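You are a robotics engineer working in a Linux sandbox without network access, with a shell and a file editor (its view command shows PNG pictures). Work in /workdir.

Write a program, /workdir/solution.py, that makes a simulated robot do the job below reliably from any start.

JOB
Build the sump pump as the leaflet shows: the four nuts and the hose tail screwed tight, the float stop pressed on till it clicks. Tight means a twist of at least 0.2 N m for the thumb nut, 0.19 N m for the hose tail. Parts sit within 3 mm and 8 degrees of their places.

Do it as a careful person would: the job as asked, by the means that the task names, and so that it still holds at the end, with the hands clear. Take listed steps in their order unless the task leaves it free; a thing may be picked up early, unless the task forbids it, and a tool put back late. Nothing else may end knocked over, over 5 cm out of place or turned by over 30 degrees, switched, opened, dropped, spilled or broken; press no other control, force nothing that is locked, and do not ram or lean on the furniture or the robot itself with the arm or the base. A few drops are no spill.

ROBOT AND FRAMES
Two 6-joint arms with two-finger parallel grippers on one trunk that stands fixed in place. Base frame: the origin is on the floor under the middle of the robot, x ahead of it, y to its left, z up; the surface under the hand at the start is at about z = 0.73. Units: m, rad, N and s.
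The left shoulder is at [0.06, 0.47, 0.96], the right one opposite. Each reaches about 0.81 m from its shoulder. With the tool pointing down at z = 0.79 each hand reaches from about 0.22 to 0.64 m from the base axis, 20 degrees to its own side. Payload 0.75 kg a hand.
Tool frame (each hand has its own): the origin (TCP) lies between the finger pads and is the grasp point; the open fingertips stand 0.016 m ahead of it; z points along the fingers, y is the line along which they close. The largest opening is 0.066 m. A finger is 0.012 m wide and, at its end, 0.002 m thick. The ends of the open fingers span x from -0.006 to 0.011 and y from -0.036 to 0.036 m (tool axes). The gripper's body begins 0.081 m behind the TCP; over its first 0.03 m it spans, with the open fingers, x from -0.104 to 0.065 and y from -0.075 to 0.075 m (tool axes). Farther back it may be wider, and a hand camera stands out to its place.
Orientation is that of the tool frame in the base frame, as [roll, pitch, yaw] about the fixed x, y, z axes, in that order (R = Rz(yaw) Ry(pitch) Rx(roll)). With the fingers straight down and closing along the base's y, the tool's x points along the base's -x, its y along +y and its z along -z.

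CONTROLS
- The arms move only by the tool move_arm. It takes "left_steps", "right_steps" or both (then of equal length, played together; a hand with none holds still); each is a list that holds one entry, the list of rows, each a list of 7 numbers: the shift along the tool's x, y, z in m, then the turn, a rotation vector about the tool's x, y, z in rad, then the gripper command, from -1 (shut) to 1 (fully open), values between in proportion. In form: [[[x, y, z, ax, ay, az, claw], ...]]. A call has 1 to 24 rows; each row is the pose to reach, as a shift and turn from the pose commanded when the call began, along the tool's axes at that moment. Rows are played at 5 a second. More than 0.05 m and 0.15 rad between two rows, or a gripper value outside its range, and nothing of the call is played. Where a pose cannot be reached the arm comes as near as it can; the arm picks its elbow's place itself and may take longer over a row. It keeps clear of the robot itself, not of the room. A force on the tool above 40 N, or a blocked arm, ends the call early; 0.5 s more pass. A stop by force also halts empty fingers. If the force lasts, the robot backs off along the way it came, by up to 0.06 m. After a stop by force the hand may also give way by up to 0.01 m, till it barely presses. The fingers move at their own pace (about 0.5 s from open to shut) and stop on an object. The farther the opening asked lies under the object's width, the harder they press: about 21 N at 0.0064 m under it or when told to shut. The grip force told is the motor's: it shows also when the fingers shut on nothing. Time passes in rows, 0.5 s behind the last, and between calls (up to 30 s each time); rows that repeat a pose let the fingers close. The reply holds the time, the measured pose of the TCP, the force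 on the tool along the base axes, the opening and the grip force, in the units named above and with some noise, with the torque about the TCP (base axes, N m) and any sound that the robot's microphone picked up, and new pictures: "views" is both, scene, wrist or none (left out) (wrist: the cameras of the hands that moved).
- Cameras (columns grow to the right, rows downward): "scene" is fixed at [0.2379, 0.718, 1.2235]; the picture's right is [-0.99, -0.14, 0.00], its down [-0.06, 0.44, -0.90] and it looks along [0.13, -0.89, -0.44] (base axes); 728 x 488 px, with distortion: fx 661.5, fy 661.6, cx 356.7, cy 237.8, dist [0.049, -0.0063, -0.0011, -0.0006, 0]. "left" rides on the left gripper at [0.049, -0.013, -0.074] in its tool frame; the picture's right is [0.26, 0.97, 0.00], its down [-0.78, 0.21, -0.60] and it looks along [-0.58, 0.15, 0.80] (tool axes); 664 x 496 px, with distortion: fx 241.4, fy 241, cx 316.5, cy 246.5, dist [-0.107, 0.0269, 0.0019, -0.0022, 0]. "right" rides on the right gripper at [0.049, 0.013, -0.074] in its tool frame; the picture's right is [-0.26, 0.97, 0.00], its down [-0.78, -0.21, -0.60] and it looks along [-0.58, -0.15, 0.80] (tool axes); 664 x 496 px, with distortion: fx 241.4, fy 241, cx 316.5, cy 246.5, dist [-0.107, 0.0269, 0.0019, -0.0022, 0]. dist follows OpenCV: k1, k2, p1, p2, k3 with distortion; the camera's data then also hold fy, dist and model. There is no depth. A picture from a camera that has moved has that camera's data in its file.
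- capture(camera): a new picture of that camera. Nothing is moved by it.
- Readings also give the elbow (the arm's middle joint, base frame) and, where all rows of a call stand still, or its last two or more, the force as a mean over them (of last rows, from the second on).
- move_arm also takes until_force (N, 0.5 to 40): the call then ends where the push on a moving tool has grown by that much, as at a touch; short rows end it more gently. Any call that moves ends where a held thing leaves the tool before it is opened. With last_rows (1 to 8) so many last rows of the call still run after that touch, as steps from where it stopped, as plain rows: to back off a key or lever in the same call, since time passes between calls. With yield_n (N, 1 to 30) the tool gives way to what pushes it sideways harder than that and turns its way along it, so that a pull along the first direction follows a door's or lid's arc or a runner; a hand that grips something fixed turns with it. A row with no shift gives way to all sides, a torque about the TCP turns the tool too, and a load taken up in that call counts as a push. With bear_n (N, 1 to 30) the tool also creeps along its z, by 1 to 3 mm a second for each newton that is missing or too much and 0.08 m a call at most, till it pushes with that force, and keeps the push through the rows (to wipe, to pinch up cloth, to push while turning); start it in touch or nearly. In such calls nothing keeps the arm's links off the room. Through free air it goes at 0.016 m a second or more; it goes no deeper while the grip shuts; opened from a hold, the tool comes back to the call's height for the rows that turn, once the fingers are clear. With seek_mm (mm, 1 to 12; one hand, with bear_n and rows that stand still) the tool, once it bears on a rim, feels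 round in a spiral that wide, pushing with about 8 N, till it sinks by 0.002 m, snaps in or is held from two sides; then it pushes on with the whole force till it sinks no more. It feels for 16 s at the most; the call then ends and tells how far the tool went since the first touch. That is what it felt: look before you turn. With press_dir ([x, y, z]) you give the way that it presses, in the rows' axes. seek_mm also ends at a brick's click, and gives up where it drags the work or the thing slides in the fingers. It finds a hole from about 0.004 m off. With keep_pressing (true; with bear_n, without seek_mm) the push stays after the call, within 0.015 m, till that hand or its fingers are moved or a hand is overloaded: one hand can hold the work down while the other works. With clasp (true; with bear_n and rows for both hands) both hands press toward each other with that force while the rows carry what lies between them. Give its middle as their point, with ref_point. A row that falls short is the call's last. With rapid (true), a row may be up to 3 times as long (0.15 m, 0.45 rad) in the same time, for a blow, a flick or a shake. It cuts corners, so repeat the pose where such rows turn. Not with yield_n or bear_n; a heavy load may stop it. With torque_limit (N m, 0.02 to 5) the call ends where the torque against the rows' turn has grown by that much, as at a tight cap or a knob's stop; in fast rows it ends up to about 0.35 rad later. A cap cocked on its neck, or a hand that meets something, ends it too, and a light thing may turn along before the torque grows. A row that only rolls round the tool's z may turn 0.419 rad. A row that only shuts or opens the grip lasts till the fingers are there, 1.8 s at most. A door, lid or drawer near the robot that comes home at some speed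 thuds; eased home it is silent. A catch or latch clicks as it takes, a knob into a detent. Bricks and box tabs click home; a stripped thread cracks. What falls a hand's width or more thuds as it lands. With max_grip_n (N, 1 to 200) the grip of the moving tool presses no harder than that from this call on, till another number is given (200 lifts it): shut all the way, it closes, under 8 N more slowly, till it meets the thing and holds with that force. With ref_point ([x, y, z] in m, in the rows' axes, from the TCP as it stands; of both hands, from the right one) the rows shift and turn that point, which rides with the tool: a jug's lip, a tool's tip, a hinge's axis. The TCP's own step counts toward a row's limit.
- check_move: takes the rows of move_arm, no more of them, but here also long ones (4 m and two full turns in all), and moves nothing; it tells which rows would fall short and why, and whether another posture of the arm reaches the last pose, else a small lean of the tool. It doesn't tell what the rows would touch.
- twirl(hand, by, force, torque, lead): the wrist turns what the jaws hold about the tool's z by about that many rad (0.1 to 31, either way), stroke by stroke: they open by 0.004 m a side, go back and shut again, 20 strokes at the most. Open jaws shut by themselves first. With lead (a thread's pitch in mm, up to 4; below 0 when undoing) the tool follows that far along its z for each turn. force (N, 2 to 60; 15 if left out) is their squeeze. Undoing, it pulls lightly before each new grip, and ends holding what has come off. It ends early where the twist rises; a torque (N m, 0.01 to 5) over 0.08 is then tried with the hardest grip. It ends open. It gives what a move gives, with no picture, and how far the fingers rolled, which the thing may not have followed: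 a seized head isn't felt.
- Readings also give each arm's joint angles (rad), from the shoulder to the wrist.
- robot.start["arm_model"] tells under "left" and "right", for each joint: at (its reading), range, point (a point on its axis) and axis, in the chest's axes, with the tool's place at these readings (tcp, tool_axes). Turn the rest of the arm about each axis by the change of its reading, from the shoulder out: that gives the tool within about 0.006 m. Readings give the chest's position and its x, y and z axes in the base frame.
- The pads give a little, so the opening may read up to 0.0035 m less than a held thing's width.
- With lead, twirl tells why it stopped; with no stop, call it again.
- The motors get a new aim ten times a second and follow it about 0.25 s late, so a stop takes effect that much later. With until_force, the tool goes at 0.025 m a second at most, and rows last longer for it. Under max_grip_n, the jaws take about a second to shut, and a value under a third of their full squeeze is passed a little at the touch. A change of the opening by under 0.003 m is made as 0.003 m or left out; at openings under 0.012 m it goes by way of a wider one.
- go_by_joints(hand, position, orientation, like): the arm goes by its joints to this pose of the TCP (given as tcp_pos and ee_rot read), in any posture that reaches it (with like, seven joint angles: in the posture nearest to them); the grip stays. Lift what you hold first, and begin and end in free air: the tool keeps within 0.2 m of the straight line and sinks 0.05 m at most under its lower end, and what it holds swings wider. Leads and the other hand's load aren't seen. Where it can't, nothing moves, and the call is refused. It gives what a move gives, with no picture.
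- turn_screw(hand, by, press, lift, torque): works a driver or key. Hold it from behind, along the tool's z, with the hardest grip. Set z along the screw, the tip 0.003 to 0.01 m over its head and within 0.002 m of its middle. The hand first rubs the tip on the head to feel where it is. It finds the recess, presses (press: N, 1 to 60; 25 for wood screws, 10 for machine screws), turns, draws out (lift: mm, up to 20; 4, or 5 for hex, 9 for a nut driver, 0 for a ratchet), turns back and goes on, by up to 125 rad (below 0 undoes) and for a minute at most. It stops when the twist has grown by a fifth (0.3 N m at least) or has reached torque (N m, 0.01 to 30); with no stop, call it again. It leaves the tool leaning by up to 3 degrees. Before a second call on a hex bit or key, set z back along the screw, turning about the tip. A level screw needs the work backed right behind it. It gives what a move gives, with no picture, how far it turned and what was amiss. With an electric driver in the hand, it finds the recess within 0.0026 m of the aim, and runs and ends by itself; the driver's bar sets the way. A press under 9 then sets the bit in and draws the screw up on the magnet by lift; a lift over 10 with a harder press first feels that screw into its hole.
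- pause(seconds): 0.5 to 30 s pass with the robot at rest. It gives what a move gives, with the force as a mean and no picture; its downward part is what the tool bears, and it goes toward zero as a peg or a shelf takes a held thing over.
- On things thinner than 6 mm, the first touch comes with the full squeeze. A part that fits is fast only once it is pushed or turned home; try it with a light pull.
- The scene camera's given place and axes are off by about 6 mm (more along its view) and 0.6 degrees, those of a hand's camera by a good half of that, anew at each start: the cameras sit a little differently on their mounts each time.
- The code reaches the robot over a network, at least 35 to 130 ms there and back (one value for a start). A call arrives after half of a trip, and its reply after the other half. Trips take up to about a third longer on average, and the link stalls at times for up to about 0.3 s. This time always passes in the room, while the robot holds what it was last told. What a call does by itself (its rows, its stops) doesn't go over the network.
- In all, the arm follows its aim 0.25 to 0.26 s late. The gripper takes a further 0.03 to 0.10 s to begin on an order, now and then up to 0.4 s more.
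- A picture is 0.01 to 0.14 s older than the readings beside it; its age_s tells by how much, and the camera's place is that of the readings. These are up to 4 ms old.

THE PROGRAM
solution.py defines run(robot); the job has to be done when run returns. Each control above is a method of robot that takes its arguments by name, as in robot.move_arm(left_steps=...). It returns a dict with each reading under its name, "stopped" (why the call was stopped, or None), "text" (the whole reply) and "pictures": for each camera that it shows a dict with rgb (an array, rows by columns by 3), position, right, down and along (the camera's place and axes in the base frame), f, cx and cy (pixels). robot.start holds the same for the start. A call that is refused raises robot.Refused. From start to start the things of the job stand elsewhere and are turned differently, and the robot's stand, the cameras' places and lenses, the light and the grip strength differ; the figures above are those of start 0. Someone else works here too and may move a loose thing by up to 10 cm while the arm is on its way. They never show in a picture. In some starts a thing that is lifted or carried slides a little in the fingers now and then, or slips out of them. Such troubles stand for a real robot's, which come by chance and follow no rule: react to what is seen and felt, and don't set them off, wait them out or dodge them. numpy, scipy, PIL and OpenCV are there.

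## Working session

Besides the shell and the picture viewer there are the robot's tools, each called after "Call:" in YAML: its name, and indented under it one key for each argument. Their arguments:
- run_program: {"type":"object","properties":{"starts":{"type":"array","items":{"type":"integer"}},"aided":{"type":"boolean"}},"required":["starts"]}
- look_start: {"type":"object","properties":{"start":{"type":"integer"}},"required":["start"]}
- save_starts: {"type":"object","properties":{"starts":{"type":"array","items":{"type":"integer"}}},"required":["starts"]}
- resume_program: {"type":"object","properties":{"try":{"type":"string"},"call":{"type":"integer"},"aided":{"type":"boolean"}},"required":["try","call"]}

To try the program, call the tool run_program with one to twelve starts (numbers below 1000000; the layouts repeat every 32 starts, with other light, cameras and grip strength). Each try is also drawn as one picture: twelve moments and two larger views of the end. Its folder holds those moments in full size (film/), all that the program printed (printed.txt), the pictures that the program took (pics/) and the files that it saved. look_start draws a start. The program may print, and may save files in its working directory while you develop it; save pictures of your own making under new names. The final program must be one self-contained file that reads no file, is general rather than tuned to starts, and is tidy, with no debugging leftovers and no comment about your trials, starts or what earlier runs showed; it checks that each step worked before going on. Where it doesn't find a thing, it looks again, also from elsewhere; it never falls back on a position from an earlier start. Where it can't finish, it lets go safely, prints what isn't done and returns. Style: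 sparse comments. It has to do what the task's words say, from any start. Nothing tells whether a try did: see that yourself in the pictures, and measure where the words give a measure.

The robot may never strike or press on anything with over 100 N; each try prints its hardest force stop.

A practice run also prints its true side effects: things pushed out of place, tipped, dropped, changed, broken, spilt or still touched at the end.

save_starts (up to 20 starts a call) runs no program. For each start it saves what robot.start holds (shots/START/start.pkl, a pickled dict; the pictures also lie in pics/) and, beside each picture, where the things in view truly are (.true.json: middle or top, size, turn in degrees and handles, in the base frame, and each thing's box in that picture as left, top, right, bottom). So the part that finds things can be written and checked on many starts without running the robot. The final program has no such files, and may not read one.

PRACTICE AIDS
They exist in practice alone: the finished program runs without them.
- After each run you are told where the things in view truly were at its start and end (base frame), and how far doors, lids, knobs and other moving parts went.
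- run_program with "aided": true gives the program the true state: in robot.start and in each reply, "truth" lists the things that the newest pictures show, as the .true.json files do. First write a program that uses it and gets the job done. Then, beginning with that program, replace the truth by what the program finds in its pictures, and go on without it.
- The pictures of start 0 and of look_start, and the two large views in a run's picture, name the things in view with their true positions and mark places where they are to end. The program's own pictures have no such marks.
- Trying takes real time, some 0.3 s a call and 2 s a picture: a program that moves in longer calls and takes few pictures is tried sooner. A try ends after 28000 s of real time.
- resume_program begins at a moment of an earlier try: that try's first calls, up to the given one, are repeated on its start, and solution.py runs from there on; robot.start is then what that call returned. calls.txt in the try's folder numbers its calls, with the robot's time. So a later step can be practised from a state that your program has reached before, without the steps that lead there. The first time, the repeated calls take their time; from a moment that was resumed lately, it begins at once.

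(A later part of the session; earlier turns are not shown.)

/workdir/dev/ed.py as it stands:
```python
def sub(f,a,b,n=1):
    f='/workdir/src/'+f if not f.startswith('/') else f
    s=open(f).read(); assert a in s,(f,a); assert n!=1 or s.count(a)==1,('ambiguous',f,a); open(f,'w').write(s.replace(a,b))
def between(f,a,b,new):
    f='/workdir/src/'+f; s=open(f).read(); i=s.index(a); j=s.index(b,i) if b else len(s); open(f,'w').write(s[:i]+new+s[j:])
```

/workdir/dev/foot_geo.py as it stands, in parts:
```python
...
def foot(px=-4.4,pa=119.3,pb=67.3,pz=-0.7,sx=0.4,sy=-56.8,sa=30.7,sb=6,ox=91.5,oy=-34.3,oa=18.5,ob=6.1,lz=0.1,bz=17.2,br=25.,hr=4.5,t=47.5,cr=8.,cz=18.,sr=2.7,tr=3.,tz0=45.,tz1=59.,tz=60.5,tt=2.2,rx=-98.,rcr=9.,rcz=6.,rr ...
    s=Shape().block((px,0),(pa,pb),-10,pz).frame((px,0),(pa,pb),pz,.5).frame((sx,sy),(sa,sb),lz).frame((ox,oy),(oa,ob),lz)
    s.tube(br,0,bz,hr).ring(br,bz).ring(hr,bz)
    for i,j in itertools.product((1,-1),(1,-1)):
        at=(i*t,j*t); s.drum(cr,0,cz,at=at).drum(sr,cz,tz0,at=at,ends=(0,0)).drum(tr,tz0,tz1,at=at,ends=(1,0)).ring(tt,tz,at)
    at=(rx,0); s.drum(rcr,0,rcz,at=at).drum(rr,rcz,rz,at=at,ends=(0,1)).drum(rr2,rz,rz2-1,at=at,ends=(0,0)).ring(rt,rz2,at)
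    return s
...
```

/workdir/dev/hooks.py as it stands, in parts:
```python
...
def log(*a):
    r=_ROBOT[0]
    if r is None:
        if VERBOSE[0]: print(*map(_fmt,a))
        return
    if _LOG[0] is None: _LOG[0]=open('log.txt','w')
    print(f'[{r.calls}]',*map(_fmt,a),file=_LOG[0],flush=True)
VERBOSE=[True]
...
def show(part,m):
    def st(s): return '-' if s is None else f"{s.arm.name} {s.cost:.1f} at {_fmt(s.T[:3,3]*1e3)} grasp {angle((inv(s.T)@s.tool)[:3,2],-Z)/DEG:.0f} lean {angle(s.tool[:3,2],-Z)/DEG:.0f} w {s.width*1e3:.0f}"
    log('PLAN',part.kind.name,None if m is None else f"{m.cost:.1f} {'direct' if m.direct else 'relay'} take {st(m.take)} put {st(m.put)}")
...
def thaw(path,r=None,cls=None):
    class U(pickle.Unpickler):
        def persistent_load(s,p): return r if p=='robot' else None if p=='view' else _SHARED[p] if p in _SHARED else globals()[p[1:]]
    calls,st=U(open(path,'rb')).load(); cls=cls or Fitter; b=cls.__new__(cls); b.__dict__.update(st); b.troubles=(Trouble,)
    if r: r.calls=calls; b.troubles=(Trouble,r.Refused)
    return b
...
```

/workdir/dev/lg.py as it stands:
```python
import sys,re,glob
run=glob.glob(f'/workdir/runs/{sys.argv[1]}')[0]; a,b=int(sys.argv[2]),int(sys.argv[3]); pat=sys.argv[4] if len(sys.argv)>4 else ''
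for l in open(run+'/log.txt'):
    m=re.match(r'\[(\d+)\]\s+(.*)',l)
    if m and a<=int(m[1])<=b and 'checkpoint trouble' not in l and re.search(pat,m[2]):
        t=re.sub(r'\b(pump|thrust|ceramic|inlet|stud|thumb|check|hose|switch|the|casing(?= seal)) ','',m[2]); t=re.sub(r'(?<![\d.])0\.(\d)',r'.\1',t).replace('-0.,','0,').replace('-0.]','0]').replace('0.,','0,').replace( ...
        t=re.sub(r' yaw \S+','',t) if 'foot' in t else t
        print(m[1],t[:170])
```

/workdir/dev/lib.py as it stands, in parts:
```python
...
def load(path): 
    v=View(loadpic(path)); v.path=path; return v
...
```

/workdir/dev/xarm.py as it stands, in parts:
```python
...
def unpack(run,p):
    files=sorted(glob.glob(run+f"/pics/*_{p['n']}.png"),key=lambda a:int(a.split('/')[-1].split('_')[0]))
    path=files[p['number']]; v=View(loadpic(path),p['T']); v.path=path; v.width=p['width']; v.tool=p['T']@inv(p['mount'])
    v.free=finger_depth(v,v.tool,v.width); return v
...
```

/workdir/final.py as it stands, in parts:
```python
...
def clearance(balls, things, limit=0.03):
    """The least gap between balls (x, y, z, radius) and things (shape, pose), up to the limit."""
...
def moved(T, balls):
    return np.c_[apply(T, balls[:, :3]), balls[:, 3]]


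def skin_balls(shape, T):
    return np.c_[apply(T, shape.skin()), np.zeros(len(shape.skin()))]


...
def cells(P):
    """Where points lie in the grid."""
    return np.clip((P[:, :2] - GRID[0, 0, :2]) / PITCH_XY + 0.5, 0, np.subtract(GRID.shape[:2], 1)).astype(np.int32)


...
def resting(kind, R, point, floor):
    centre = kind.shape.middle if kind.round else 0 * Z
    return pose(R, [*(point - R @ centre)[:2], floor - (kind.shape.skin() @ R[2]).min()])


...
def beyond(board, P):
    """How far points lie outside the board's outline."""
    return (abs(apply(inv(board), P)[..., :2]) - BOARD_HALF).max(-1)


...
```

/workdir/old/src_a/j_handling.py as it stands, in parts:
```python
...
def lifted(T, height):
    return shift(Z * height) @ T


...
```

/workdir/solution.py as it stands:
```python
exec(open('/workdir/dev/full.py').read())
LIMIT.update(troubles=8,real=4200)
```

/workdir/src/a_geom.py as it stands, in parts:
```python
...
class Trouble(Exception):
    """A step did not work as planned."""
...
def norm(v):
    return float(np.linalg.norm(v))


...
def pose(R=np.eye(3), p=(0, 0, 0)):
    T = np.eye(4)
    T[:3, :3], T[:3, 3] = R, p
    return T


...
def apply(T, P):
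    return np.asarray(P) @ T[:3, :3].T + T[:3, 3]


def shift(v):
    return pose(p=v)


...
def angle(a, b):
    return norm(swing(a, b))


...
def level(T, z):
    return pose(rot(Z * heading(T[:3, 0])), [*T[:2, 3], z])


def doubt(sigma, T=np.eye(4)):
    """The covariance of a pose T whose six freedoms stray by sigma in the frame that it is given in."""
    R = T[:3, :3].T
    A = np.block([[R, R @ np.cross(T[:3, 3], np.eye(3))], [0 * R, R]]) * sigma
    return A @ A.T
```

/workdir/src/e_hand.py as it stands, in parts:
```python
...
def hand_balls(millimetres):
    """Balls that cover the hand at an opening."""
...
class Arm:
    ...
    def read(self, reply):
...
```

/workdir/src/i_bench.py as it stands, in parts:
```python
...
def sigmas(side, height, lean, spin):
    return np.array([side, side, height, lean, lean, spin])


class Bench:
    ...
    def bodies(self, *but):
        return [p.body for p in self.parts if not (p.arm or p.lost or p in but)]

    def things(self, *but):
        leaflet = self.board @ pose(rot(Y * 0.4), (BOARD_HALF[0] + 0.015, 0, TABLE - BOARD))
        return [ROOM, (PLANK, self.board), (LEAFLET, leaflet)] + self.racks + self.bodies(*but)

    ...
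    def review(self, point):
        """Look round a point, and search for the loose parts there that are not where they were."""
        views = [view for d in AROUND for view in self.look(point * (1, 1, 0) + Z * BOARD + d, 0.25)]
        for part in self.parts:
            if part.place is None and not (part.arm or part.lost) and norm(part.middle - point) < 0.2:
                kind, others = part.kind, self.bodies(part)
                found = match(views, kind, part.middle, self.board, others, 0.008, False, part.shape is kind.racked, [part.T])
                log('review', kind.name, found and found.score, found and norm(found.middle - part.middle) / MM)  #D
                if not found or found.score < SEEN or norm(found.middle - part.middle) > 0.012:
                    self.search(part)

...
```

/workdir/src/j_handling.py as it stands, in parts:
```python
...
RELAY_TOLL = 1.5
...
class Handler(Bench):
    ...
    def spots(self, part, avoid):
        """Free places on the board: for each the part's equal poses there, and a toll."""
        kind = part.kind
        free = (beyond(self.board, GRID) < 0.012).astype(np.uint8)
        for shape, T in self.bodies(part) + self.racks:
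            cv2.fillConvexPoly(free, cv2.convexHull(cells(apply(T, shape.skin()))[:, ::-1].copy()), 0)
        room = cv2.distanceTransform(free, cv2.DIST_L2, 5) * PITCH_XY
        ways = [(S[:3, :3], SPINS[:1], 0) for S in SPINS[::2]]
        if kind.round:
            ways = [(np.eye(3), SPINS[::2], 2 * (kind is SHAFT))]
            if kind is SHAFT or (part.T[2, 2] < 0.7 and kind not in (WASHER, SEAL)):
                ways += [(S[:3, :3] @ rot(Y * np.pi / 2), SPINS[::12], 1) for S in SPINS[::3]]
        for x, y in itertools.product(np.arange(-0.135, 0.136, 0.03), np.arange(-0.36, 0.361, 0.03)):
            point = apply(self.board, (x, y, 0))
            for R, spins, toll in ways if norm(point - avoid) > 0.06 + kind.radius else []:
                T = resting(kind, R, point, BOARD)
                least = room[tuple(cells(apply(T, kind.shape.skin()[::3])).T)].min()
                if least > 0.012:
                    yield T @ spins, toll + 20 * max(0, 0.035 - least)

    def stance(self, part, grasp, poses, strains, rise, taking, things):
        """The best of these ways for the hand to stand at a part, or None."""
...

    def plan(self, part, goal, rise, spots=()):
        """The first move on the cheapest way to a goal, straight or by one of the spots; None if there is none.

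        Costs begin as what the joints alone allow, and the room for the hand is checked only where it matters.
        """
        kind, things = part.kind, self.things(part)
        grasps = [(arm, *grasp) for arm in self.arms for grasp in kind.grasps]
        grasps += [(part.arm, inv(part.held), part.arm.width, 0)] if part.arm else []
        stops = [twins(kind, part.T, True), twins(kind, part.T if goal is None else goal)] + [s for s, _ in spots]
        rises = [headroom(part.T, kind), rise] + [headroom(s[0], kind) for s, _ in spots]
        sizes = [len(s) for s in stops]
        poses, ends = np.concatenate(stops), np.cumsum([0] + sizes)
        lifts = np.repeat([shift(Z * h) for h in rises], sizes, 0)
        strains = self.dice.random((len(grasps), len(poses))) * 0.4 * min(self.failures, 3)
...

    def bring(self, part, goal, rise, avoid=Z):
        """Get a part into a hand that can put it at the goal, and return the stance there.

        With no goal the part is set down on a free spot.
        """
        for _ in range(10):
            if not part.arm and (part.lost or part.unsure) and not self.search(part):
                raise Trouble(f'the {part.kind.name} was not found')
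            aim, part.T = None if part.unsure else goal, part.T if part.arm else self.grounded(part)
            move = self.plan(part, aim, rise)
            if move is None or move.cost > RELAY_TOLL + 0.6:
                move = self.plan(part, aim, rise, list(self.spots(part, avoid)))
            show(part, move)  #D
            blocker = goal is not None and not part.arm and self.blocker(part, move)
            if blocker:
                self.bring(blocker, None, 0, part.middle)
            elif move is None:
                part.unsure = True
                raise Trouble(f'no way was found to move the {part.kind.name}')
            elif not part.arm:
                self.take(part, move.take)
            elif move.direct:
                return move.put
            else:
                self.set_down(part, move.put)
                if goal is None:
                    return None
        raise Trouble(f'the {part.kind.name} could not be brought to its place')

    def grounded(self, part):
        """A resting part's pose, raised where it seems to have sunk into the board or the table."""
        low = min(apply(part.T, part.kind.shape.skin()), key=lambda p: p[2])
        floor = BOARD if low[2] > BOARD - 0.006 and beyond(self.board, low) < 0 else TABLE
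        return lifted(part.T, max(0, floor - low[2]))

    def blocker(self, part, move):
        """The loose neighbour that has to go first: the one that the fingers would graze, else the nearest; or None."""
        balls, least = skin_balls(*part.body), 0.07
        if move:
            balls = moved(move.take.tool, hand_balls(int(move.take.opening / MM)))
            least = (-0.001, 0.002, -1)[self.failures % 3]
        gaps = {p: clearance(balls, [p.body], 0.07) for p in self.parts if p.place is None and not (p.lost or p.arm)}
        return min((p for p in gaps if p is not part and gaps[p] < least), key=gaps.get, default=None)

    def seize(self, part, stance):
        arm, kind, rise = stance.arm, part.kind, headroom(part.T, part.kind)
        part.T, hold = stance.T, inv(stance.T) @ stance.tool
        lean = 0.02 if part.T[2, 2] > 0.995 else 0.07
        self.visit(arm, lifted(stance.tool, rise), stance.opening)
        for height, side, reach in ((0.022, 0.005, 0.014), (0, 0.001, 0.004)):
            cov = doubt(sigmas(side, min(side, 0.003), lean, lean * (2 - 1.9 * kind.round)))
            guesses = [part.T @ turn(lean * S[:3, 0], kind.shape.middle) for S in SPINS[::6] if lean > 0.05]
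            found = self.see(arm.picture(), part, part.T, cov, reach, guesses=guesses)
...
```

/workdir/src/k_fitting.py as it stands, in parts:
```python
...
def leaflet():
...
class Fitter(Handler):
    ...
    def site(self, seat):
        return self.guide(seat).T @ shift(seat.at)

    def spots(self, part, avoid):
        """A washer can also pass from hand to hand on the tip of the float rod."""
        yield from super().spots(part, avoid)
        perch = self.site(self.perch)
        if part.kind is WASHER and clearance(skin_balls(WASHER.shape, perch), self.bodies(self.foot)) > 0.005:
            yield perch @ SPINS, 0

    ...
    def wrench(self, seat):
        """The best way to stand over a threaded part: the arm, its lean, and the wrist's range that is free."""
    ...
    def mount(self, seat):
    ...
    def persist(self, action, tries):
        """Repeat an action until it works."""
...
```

View /workdir/runs/044_start113/film.png

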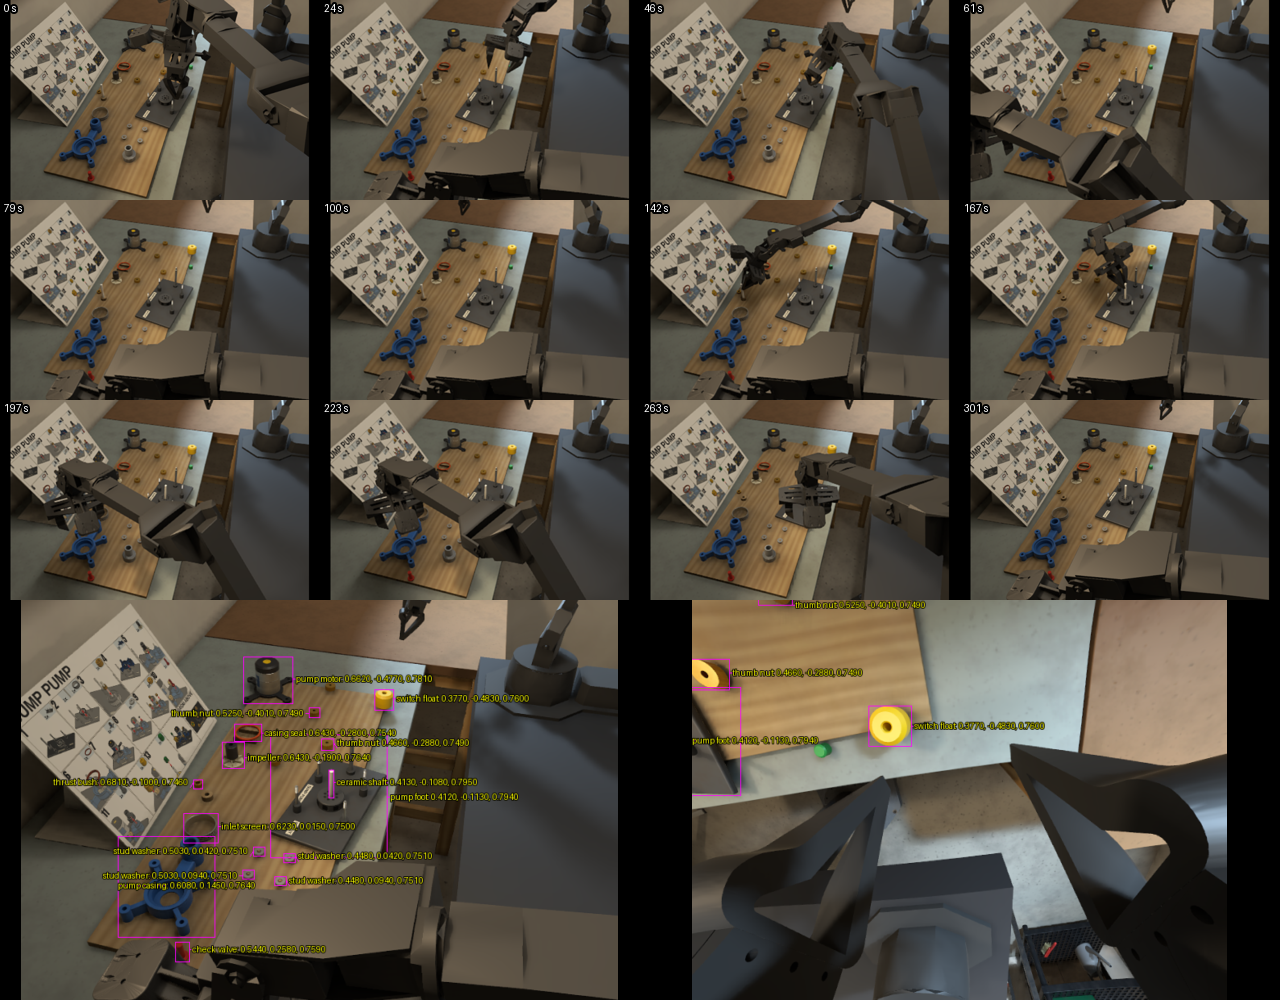

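```bash
cd /workdir; export OMP_NUM_THREADS=1 OPENBLAS_NUM_THREADS=1; cat > /tmp/e2.py <<'E'
exec(open('/workdir/dev/ed.py').read())
K,J,B,H='k_fitting.py','j_handling.py','i_bench.py','e_hand.py'
sub(J,'''    def spots(self, part, avoid):
        """Free places on the board: for each the part's equal poses there, and a toll."""
''','''    def spots(self, part, avoid):
        """Free places on the board, away from some points: for each the part's equal poses there, and a toll."""
''')
sub(J,"""        room = cv2.distanceTransform(free""","""        free[tuple(cells(avoid[avoid[:, 2] < BOARD + kind.height + 0.02]).T)] = 0
        room = cv2.distanceTransform(free""")
sub(J,"""            point = apply(self.board, (x, y, 0))
            for R, spins, toll in ways if norm(point - avoid) > 0.06 + kind.radius else []:
                T = resting(kind, R, point, BOARD)
""","""            for R, spins, toll in ways:
                T = resting(kind, R, apply(self.board, (x, y, 0)), BOARD)
""")
sub(J,"def plan(self, part, goal, rise, spots=()):","def plan(self, part, goal, rise, spots=(), ignored=()):")
sub(J,"kind, things = part.kind, self.things(part)","kind, things = part.kind, self.things(part, *ignored)")
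between(J,"    def bring(","    def grounded(",'''    def bring(self, part, goal, rise, avoid=Z[None]):
        """Get a part into a hand that can put it at the goal, and return the stance there.

        With no goal the part is set down on a free spot.
        """
        for _ in range(12):
            if not part.arm and (part.lost or part.unsure) and not self.search(part):
                raise Trouble(f'the {part.kind.name} was not found')
            aim, part.T = None if part.unsure else goal, part.T if part.arm else self.grounded(part)
            move, spots = self.plan(part, aim, rise), []
            if move is None or move.cost > RELAY_TOLL + 0.6:
                spots = list(self.spots(part, avoid))
                move = self.plan(part, aim, rise, spots)
            show(part, move)  #D
            if goal is not None and not part.arm:
                wish = move or self.plan(part, aim, rise, spots, self.loose())
                if wish and self.unblock(part, wish.take, (-0.001, 0.002, -1)[self.failures % 3] if move else 0.002):
                    continue
            if move is None:
                part.unsure = True
                raise Trouble(f'no way was found to move the {part.kind.name}')
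            if not part.arm:
                self.take(part, move.take)
            elif move.direct:
                return move.put
            else:
                self.set_down(part, move.put)
                if goal is None:
                    return None
        raise Trouble(f'the {part.kind.name} could not be brought to its place')

''')
between(J,"    def blocker(","    def seize(",'''    def unblock(self, part, stance, room):
        """Move away a loose neighbour that leaves the hand less than this room at a part; False if there is none."""
        balls = np.vstack([moved(lifted(stance.tool, h), hand_balls(int(stance.opening / MM))) for h in (0, 0.015, 0.04)])
        for other in self.loose():
            if other is not part and clearance(balls, [other.body]) < room:
                self.bring(other, None, 0, balls[:, :3] - np.outer(balls[:, 3], Z))
                return True
        return False

''')
sub(B,"""    def things(self""","""    def loose(self):
        return [p for p in self.parts if p.place is None and not (p.arm or p.lost)]

    def things(self""")
sub(B,"""        for part in self.parts:
            if part.place is None and not (part.arm or part.lost) and norm(part.middle - point) < 0.2:
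""","""        for part in self.loose():
            if norm(part.middle - point) < 0.2:
""")
E
python3 /tmp/e2.py; cat > dev/dry.py <<'E'
exec(open('/workdir/dev/xarm.py').read())
VERBOSE[0]=False
class Dry(Fitter):
    def take(s,part,st):
        s.ev.append(f"{part.kind.name.split()[-1]}{angle(st.tool[:3,2],-Z)/DEG:.0f}" if angle(st.tool[:3,2],-Z)>50*DEG or st.cost>2.5 else '')
        part.T=st.T; part.arm=st.arm; st.arm.load=part; st.arm.width=st.width-.001; part.held=inv(st.tool)@st.T; part.shape=part.kind.shape
    def drop(s,part,T): part.arm.load=None; part.arm=part.held=None; part.T=T
    def set_down(s,part,st): s.ev.append('R'+part.kind.name.split()[-1]); s.drop(part,st.T); part.relays+=1
    def insert(s,part,st,seat,rise):
        T=s.site(seat)@pose((inv(s.site(seat))@st.T)[:3,:3]); s.drop(part,T); part.place=inv(s.foot.T)@T; seat.part=part
    def search(s,part): part.unsure=False; return not part.lost
    def tighten(s,seat): WR and s.wrench(seat)
    def press(s,seat): pass
    def join(s,part): pass
    def check(s,*a): pass
    def recover(s): s.ev.append('T')
WR=False
def layouts():
    out={}
    for f in sorted(glob.glob('/workdir/runs/04[1-9]*/ck_near.pkl')+glob.glob('/workdir/runs/05*/ck_near.pkl')): out[int(f.split('start')[1].split('/')[0])%32]=f
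    return out
def disturb(b,rng):
    for _ in range(200):
        p=rng.choice([p for p in b.loose() if p.T[2,2]>.99]); d=rot(Z*rng.uniform(0,6.3))@X*rng.uniform(.03,.1)
        T=shift(d)@p.T@pose(rot(Z*rng.uniform(-.5,.5))); T[2,3]=BOARD
        if beyond(b.board,T[:3,3])<-.01 and clearance(skin_balls(p.kind.shape,T),b.bodies(p)+b.racks)>.003 and min(norm((T[:3,3]-a.shoulder)[:2]) for a in b.arms)<.74:
            p.T=T; p.shape=p.kind.shape; return p.kind.name
def dry(f,seed=None):
    b=thaw(f,cls=Dry); b.ev=[]; b.doubted=None; b.seats=leaflet(); t=time.time(); mv=''
    if seed is not None: mv=disturb(b,np.random.default_rng(seed))
    try:
        for seat in b.seats: b.persist(lambda:b.mount(seat),4)
        res='ok'
    except Trouble as e: res=f'FAIL {e}'
    print(f.split('/')[-2],seed,mv,res,' '.join(filter(None,b.ev)),f'{time.time()-t:.0f}s',flush=True); return b
if __name__=='__main__':
    L=layouts(); 
    for k in (map(int,sys.argv[2:]) if sys.argv[2:] else sorted(L)):
        for seed in eval(sys.argv[1]):
            if k in L: dry(L[k],None if seed is None else seed*32+k)
E
python3 dev/dry.py '[None]' 17
```

```text
044_start113 None  ok Rcasing Rcasing 17s
```

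```bash
cd /workdir; export OMP_NUM_THREADS=1 OPENBLAS_NUM_THREADS=1; (python3 dev/dry.py '[None,1]' $(seq 0 2 31) > /tmp/d0.txt 2>&1 &  python3 dev/dry.py '[None,1]' $(seq 1 2 31) > /tmp/d1.txt 2>&1; wait); cat /tmp/d0.txt /tmp/d1.txt | cut -c5-170
```

```text
Still running in the background as job /tmp/bash_jobs.1000/66a151763077 (pid 10554).
```

```bash
cat /tmp/d0.txt /tmp/d1.txt | cut -c5-190 | sed 's/start//' | tr '\n' ';'
```

```text
96 None  ok Rcasing Rvalve 19s;96 32 casing seal ok Rcasing Rvalve 21s;34 None  ok Rvalve valve54 Rtail 22s;34 34 thrust bush ok Rvalve valve54 Rtail 22s;36 None  ok Rwasher Rnut Rvalve Rfloat 39s;36 36 casing seal ok Rwasher Rnut Rvalve Rfloat 40s;102 None  ok Rnut Rtail Rfloat 18s;102 38 check valve ok Rtail Rfloat 15s;40 None  ok Rvalve valve54 24s;40 40 stud washer ok Rvalve valve54 30s;74 None  ok Rtail 17s;74 42 stud washer ok Rwasher Rtail 28s;76 None  ok Rcasing Rwasher Rvalve Rfloat 28s;76 44 stud washer ok Rcasing Rwasher Rwasher Rvalve Rfloat 45s;78 None  ok Rvalve Rtail 21s;78 46 thrust bush ok Rvalve Rtail 20s;112 None  ok Rwasher 24s;112 48 switch float ok Rwasher 25s;82 None  ok  20s;82 50 stud washer ok Rwasher 32s;84 None  ok Rmotor washer60 Rnut 28s;84 52 ceramic shaft ok Rmotor washer60 Rnut 26s;118 None  ok Rvalve 17s;118 54 float stop ok Rvalve 17s;88 None  ok Rmotor Rwasher Rnut Rfloat 28s;88 56 thumb nut ok Rmotor Rwasher Rnut Rfloat 27s;122 None  ok Rwasher Rvalve Rfloat 33s;122 58 thumb nut ok Rwasher Rvalve Rfloat 33s;94 None  ok Rcasing 20s;94 62 thrust bush ok Rcasing 20s;65 None  ok Rnut nut54 Rtail Rfloat 30s;65 33 hose tail ok Rnut nut54 Rtail Rfloat 29s;99 None  ok Rvalve 15s;99 35 thumb nut ok Rvalve 15s;69 None  ok Rvalve Rtail float54 22s;69 37 stud washer ok Rwasher Rvalve Rtail float54 45s;103 None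  ok  19s;103 39 ceramic shaft ok  18s;105 None  ok Rcasing 17s;105 41 inlet screen ok Rcasing 18s;43 None  ok Rwasher nut53 Rnut nut58 32s;43 43 impeller ok Rwasher nut53 Rnut nut58 32s;45 None  ok  13s;45 45 thrust bush ok  14s;79 None  ok Rcasing 17s;79 47 stud washer ok Rcasing Rwasher 21s;113 None  ok Rcasing Rcasing 16s;113 49 ceramic shaft ok Rcasing Rcasing 16s;115 None  ok Rnut 21s;115 51 stud washer ok Rnut 32s;117 None  ok  16s;117 53 stud washer ok Rwasher 29s;87 None  ok Rcasing Rwasher nut54 Rvalve Rtail 36s;87 55 ceramic shaft ok Rcasing Rwasher nut54 Rvalve Rtail 34s;121 None  ok Rvalve 19s;121 57 pump motor ok Rvalve 19s;91 None  ok Rnut nut54 Rfloat 23s;91 59 stud washer ok Rnut nut54 Rfloat 34s;61 None  ok Rtail Rvalve 26s;61 61 thumb nut ok Rtail Rvalve 26s;
```

```bash
cd /workdir; export OMP_NUM_THREADS=1 OPENBLAS_NUM_THREADS=1; cat > dev/hidden.py <<'E'
import sys,glob,pickle,numpy as np
sys.path.insert(0,'/workdir/dev'); from rec import *
for run in sorted(glob.glob(f'/workdir/runs/{sys.argv[1]}*'),key=lambda r:int(r.split('start')[1])):
    f=open(run+'/log.pkl','rb'); last={}; k=0; foot=None
    while True:
        try: n,kw,r,_=pickle.load(f)
        except EOFError: break
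        T={t['name']:t for t in r.get('truth') or []}; foot=T.get('pump foot',foot)
        for nm,t in T.items():
            if foot: last[nm]=(k,t,foot)
        k+=1
    out=[]
    for nm,at in (('ceramic shaft',0),('inlet screen',0),('thrust bush',0),('impeller',0),('casing seal',0),('pump motor',0),('check valve',.088),('hose tail',.088),('switch float',-.098),('float stop',-.098)):
        if nm not in last: continue
        k,t,ft=last[nm]; a=np.radians(ft['yaw']); c=np.array(ft['centre'][:2])+(at+.005)*np.array([np.cos(a),np.sin(a)])
        out.append(f"{nm.split()[-1][:4]}{'@%d'%k if nm[-4:] in('seal','ller','bush','alve') else ''} {np.linalg.norm(c-t['centre'][:2])*1e3:.0f}/{t['centre'][2]*1e3:.0f}/{t['tilt']}")
    print(run.split('start')[1],' '.join(out))
E
python3 dev/hidden.py 044; python3 dev/seat.py seal 044; python3 dev/seat.py bush 044_start105;  python3 dev/seat.py impeller 044_start118; python3 dev/lg.py 044_start96 860 930 'PLAN|found|TROUBLE|inspect|see thumb|^at|grip|lower|left|start|CHECK'
```

```text
96 shaf 0/795/0 scre 1/762/0 bush@1244 0/776/0 impe@1244 1/803/0 seal@1244 0/793/0 moto 1/835/0 valv@1244 1/809/0 floa 1/780/0
99 shaf 1/795/0 scre 1/762/0 bush@1167 1/776/0 impe@1167 1/803/0 seal@1167 1/793/0 moto 1/835/0 valv@1167 1/809/0 floa 0/780/0
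102 shaf 0/795/0 scre 1/762/0 bush@1385 1/776/0 impe@1385 1/803/0 seal@1385 1/793/0 moto 1/835/0 valv@1385 1/809/0 floa 1/780/0
103 shaf 1/795/0 scre 1/762/0 bush@1117 1/776/0 impe@1117 1/803/0 seal@1117 1/793/0 moto 1/835/0 valv@1117 2/809/0 floa 1/780/0
105 shaf 1/795/0 scre 1/762/0 bush@1355 1/776/0 impe@1355 1/803/0 seal@1355 1/793/0 moto 1/835/0 valv@1355 2/809/0 floa 1/780/0
112 shaf 0/795/0 scre 0/762/0 bush@1197 0/776/0 impe@1197 0/803/0 seal@1197 1/793/0 moto 1/835/0 valv@1197 1/809/0 floa 1/780/0
113 shaf 0/795/0 scre 244/750/0 bush@174 268/746/0 impe@174 244/764/0 seal@174 287/754/0 moto 445/781/0 valv@174 302/759/0 floa 279/760/0
115 shaf 1/795/0 scre 1/762/0 bush@1219 1/776/0 impe@1219 1/803/0 seal@1219 1/793/0 moto 1/835/0 valv@1219 1/809/0 floa 1/780/0
117 shaf 1/795/1 scre 1/762/0 bush@1169 0/776/0 impe@1169 0/803/0 seal@1169 0/793/0 moto 1/835/0 valv@1169 2/809/0 floa 1/780/0
118 shaf 1/795/0 scre 0/762/0 bush@1241 1/776/0 impe@1241 1/803/0 seal@1241 0/793/0 moto 1/835/0 valv@1241 0/809/0 floa 1/780/0
121 shaf 0/795/0 scre 1/762/0 bush@1196 0/776/0 impe@1196 0/803/0 seal@1196 1/793/0 moto 1/835/0 valv@1196 1/809/0 floa 1/780/0
122 shaf 1/795/0 scre 1/762/0 bush@1338 0/776/0 impe@1338 1/803/0 seal@1338 1/793/0 moto 1/835/0 valv@1338 2/809/0 floa 1/780/0
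044_start102 
  301 r g3 l3 S-.2,-.9,10 |.4,-.5,7.3 |0,-.1,3.8 L.1,-.2,3.9 C-.4,.1,1.0/-.3,-.1,.0
044_start103 
  263 r g2 l2 S.5,-.9,9.1 |.1,.0,5.4 |-.1,.0,5.1 |-.1,.0,4.5 L-.1,-.2,4.4 C-.6,.5,2.4/-.8,-.6,.0
044_start105 
  358 r g2 l3 S.1,-.2,9.6 |.3,-.2,5.7 |.8,.1,5.6 |1.3,.2,5.5 L1.2,.1,5.2 C.9,.4,2.1/-.7,-1.0,0
044_start112 
  302 r g23 l23 S-.7,1.1,8.9 |.1,.5,7.0 |-.2,.4,6.4 |-.2,.4,6.3 L-.3,.5,6.2 C-1.0,-.2,.5/.4,.0,0
044_start113 
044_start115 
  296 r g1 l1 S.3,.3,9.9 |-.7,-.5,5.3 |-.7,-.5,5.2 |-.6,-.6,5.1 L-.6,-.6,5.2 C0,-.2,1.2/.5,-.9,.0
044_start117 
  292 r g1 l1 S.4,-.5,8.9 |-.7,-.3,5.6 |-.2,-.2,5.1 |-.9,-.3,5.1 L-.9,-.2,5.3 C-1.0,.1,2.0/1.3,-.3,.0
044_start118 
  318 r g5 l4 S.1,.1,8.5 |.5,.1,5.1 |.1,.2,4.5 L.0,.2,4.6 C.5,.2,3.2/1.2,-.6,.0
044_start121 
  298 r g2 l2 S.2,-.3,8.6 |-.9,.6,6.2 |-.2,.6,5.8 |-.1,.6,5.8 L-.1,.5,5.7 C-.3,.7,.9/.2,-1.9,0
044_start122 
  281 r g0 l0 S-.5,-.1,8.1 |-.2,.8,5.2 |-.2,.8,5.2 |-.2,.6,5.2 L-.2,.4,5.2 C-.6,.5,1.3/.9,1.5,0
044_start96 
  290 r g1 l1 S-.2,.0,8.5 |.1,-.1,5.3 |1.2,.1,4.8 L1.2,.1,5.0 C1.1,.0,2.9/-.1,-1.4,0
044_start99 
  264 r g0 l0 S1.2,.1,9.2 |1.0,.4,6.8 |.8,.4,5.9 |.8,.4,5.9 L.8,.5,6.0 C-.3,.7,1.8/2.5,-.5,0
044_start105 
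  136 r g37 l38 S.2,-.6,66 |-.4,-.8,63 |-.6,-1.0,59 |-.1,-1.6,59 |.6,-2.9,59 W-1.6,.2,59 |-2.0,-3.0,59 |1.5,-4.1,59 W-.9,.5,59 |-.9,-2.4,59 |1.1,-3.9,58 L1.3,-4.0,59 T(st bush does not go in) C.2,-.4,1.6/1.3,-.1,0 
  157 r g35 l36 S-.2,.3,65 |-.3,-.7,63 |.8,.0,59 |.4,-2.1,59 |1.6,-2.1,58 W-.7,-.5,59 |-1.9,-2.8,59 |2.8,-4.0,58 W-.1,-.1,58 |-.4,-3.4,58 |-.4,-3.3,58 L.1,-3.4,58 T(st bush does not go in) C.2,-.4,.9/.9,-.3,0 |-.8,.6,4.0 |0,-.4,.4 |.1,-.3,.3 |-.7,1.5,.2 
  204 r g0 l2 S.7,.6,64 |.1,.1,60 |.1,-.5,57 |0,-.3,54 |0,-.1,52 |-.2,-.5,46 |-.2,-.7,40 |-.3,-1.0,36 |-.7,-.2,30 |-.6,-.7,26 |-.8,.3,19 |-.5,.6,14 |-.4,-.5,9.9 |-.1,-1.0,5.8 |.1,-1.2,1.0 |.2,-1.5,-1.2 |.4,-1.8,-1.4 L-.4,-1.4,.8 C0,-.6,-.1/-.2,-.5,.0
044_start118 
  255 r g0 l0 S.3,.1,55 |1.1,-.4,55 |1.1,-.4,51 |1.9,-.2,51 W1.1,.5,51 |2.5,.6,51 |.1,.8,51 W-.5,.3,52 |2.7,.6,52 |4.8,.9,51 L4.8,1.0,51 T(mpeller does not go in) C?.1,.4,0/-.3,.0,0 C-.1,-.1,-.2/-.1,-.4,.0 
  278 r g0 l0 S-1.2,-.6,56 |.4,-.5,53 |1.4,-.3,50 |1.3,-.1,46 |.3,.6,44 |.2,.5,44 |-1.1,-.6,37 |.1,-.4,33 |.3,-.5,29 |.8,-.3,23 |1.4,-.1,20 |1.1,-.2,15 |.9,-.3,7.9 |-.1,-.2,1.5 |.8,-.3,.6 |.8,-.3,.5 L1.1,-.3,.1 C-.1,0,1.6/.1,-.3,.0
860 start [.3,-.6,9.2] [-.1,-.1,0.]
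861 lower 6.23 [.5,-.4,6.8] [1.5,.2,.4]
862 lower 3.23 [0,0,4.3] [-.5,.4,.4]
863 lower .23 [-.9,-.3,.4] [.1,.4,.5]
864 lower -2.50 [-.6,-.2,0] [-1.3,.5,3.3]
865 lower -5.00 [-.1,-.1,-1.1] [-1.2,-2.7,2.9]
866 see nut .66 72 col .94 [0,.1,.1] [.2,-.2,0] e -101.2,-2.9,5.2 tilt .8/0
866 left -5.52 [-.1,0,-1.] [0,-.3,0]
870 see nut .21 86 col .00 [-.2,.2,-1.6] [-.7,-.8,0] e -101.3,-2.7,4.4 tilt 1.5/0
870 CHECK nut False [-.2,.2,-1.6] [-.7,-.8,0]
872 see nut .24 55 col .00 [.8,-.1,.7] [-.2,.1,0.] e -102.3,-3.7,6.2 tilt .4/0
872 CHECK nut False [.8,-.1,.7] [-.2,.1,0.]
876 inspect nut None
883 inspect nut .72
883 found nut .72 [379.2,-151.5,767.] 87.88 True e -95.8,-36.5,-44.0 tilt 87.9/0
883 TROUBLE nut fell off
883 PLAN nut None
887 inspect tail .71
887 found tail .71 [301.3,-183.,765.3] .31 True 
887 PLAN tail 14.4 relay take right .1 at [301.5,-183.,741.3] grasp 0 lean 0 w 41 put right .1 at [554.9,-192.4,742.] grasp 0 lean 0 w 41
894 at [-.1,-.2,-.1]
895 grip 41.10 41.00 24.20
897 PLAN tail 14.3 relay take - put right .2 at [554.9,-192.4,742.] grasp 1 lean 1 w 41
901 lower 2.82 [.6,.9,1.9] [-1.6,-.9,2.5]
902 lower -1.18 [.4,-1.5,1.8] [-1.2,.3,7.0]
903 lower -5.18 [.3,-1.5,1.6] [-5.3,-1.9,9.6]
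908 PLAN nut 10.5 direct take right 9.0 at [385.7,-154.2,766.7] grasp 48 lean 57 w 26 put right .3 at [372.,-212.,809.5] grasp 48 lean 48 w 26
911 see nut .83 62 col .88 [2.6,-4.1,-2.] [2.9,-2.6,0] e -95.9,-41.6,-45.6 tilt 91.7/0
914 see nut .83 86 col .90 [-2.,2.3,-.9] [.6,.8,0.] e -93.9,-39.3,-45.4 tilt 91.5/0
920 at [-.2,3.4,-1.1]
921 grip 24.50 25.50 23.80
923 see nut .76 74 col .86 [-2.2,-.2,-.8] [-.4,-.2,0.] e -90.3,-38.3,81.8 tilt 90.5/0
923 PLAN nut .3 direct take - put right .3 at [372.,-212.,809.5] grasp 48 lean 48 w 24
928 see nut .80 73 col .80 [-.2,0,-.2] [-.2,.6,0.] e -102.7,-6.1,22.8 tilt 1.4/0
```

```bash
cd /workdir; export OMP_NUM_THREADS=1 OPENBLAS_NUM_THREADS=1; cat src/h_foot.py | head -40; cat > /tmp/t3.py <<'E'
exec(open('/workdir/dev/xarm.py').read())
VERBOSE[0]=False
rng=np.random.default_rng(0)
def fitsof(run):
    f=open(run+'/fits.pkl','rb'); out=[]
    while True:
        try: out.append(pickle.load(f))
        except EOFError: return out
good=[];bad=[]
for run in sorted(glob.glob('/workdir/runs/044*'))[::2]:
    F=fitsof(run); good+=[f['score'] for f in F if f['kind']=='pump foot']
    for ck in ('near','02bush','06motor','14nut'):
        p=f'{run}/ck_{ck}.pkl'
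        if not os.path.exists(p): continue
        calls=int(re.search(r'checkpoint %s call (\d+)'%ck,open(run+'/log.txt').read())[1]) if (re:=__import__('re')) else 0
        f=next((f for f in F if f['kind']=='pump foot' and f['call']>calls),None)
        if f is None: continue
        v=unpack(run,f); v.arm=None; b=thaw(p)
        if not hasattr(v,'paint'): v.tint(b.arms[f['n']=='left'].wood) if hasattr(v,'tint') else None
        v.arm=b.arms[f['n']=='left']
        for k in range(12):
            d=rot(Z*rng.uniform(0,6.3))@X*rng.uniform(.015,.07); T=shift(d)@f['P']@pose(rot(Z*rng.uniform(-.3,.3)*(k%2)))
            for q in b.parts:
                if q.place is not None: q.T=T@q.place
            T=level(T,PLATE)
            found=b.see(v,b.foot,T,doubt(sigmas(0.005,0.003,0.012,0.03)),.012,b.bodies(*b.pump)+[(SLAB,b.board)])
            if norm((found.T-f['P'])[:3,3])>.003 and found.count>=90: bad.append(found.score)
print('good',np.percentile(good,[0,.5,1,2,5,25,50])); print('bad',len(bad),np.percentile(bad,[50,75,90,95,99,100]))
E
python3 /tmp/t3.py
```

```text
# ---------------------------------------------------------------- the foot, and what it shows of the arms

class Plan:
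    """A picture redrawn as seen from straight above, true to scale at one height."""

    def __init__(self, view, z, pitch, slant=50 * DEG):
        eye = view.T[:3, 3]
        half = (eye[2] - z) * np.tan(slant)
        self.z, self.pitch, self.corner = z, pitch, eye[:2] - half
        u = np.arange(0, 2 * half, pitch)
        P = np.stack([*np.meshgrid(u + self.corner[0], u + self.corner[1]), np.full((len(u), len(u)), z)], -1)
        Q = apply(inv(view.T), P)
        uv = view.lens(Q).astype(np.float32)
        self.seen = view.shows(uv) & (Q[..., 2] > 0.02) & (np.linalg.norm(P[..., :2] - eye[:2], axis=-1) < half)
        self.rgb = view.colours(uv)

    def point(self, row, column):
        return np.array([*(self.corner + np.array([column, row]) * self.pitch), self.z])


def foot_guesses(view):
    """Poses at which a dark plate with the foot's two white labels might lie."""
    plan = Plan(view, PLATE, 0.003, 58 * DEG)
    tone = np.log(plan.rgb + 20)
    dark = -tone.mean(-1) - 0.7 * (tone[..., 0] - tone[..., 2])
    dark = ((dark - dark[plan.seen].mean()) * plan.seen).astype(np.float32)
    u, v = np.meshgrid(*[np.arange(-50, 51) * 3.0] * 2)
    guesses = []
    for yaw in np.arange(0, 360, 6) * DEG:
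        x, y = u * np.cos(yaw) + v * np.sin(yaw), v * np.cos(yaw) - u * np.sin(yaw)

        def inside(at, half):
            return np.maximum(abs(x - at[0]) - half[0], abs(y - at[1]) - half[1])
        edge = inside((-5, 0), (120, 68))
        label = np.minimum(inside((0, -56), (30, 6)), inside((90, -34), (18, 6)))
        parts = (edge < 0) & (edge > -15) & (label > 0), (edge > 0) & (edge < 15), (label > 2) & (label < 7), label < 0
        kernel = sum(w * m / m.sum() for w, m in zip((1, -1, 0.6, -0.6), parts))
        match = cv2.filter2D(dark, -1, kernel.astype(np.float32), borderType=cv2.BORDER_CONSTANT)
good [0.39 0.49 0.5  0.58 0.6  0.66 0.7 ]
bad 247 [0.15 0.18 0.21 0.23 0.31 0.39]
```

```bash
cd /workdir; sed -i 's/real=4200/real=5400/; s/troubles=8/troubles=10/' solution.py; cat solution.py
```

```text
exec(open('/workdir/dev/full.py').read())
LIMIT.update(troubles=10,real=5400)
```

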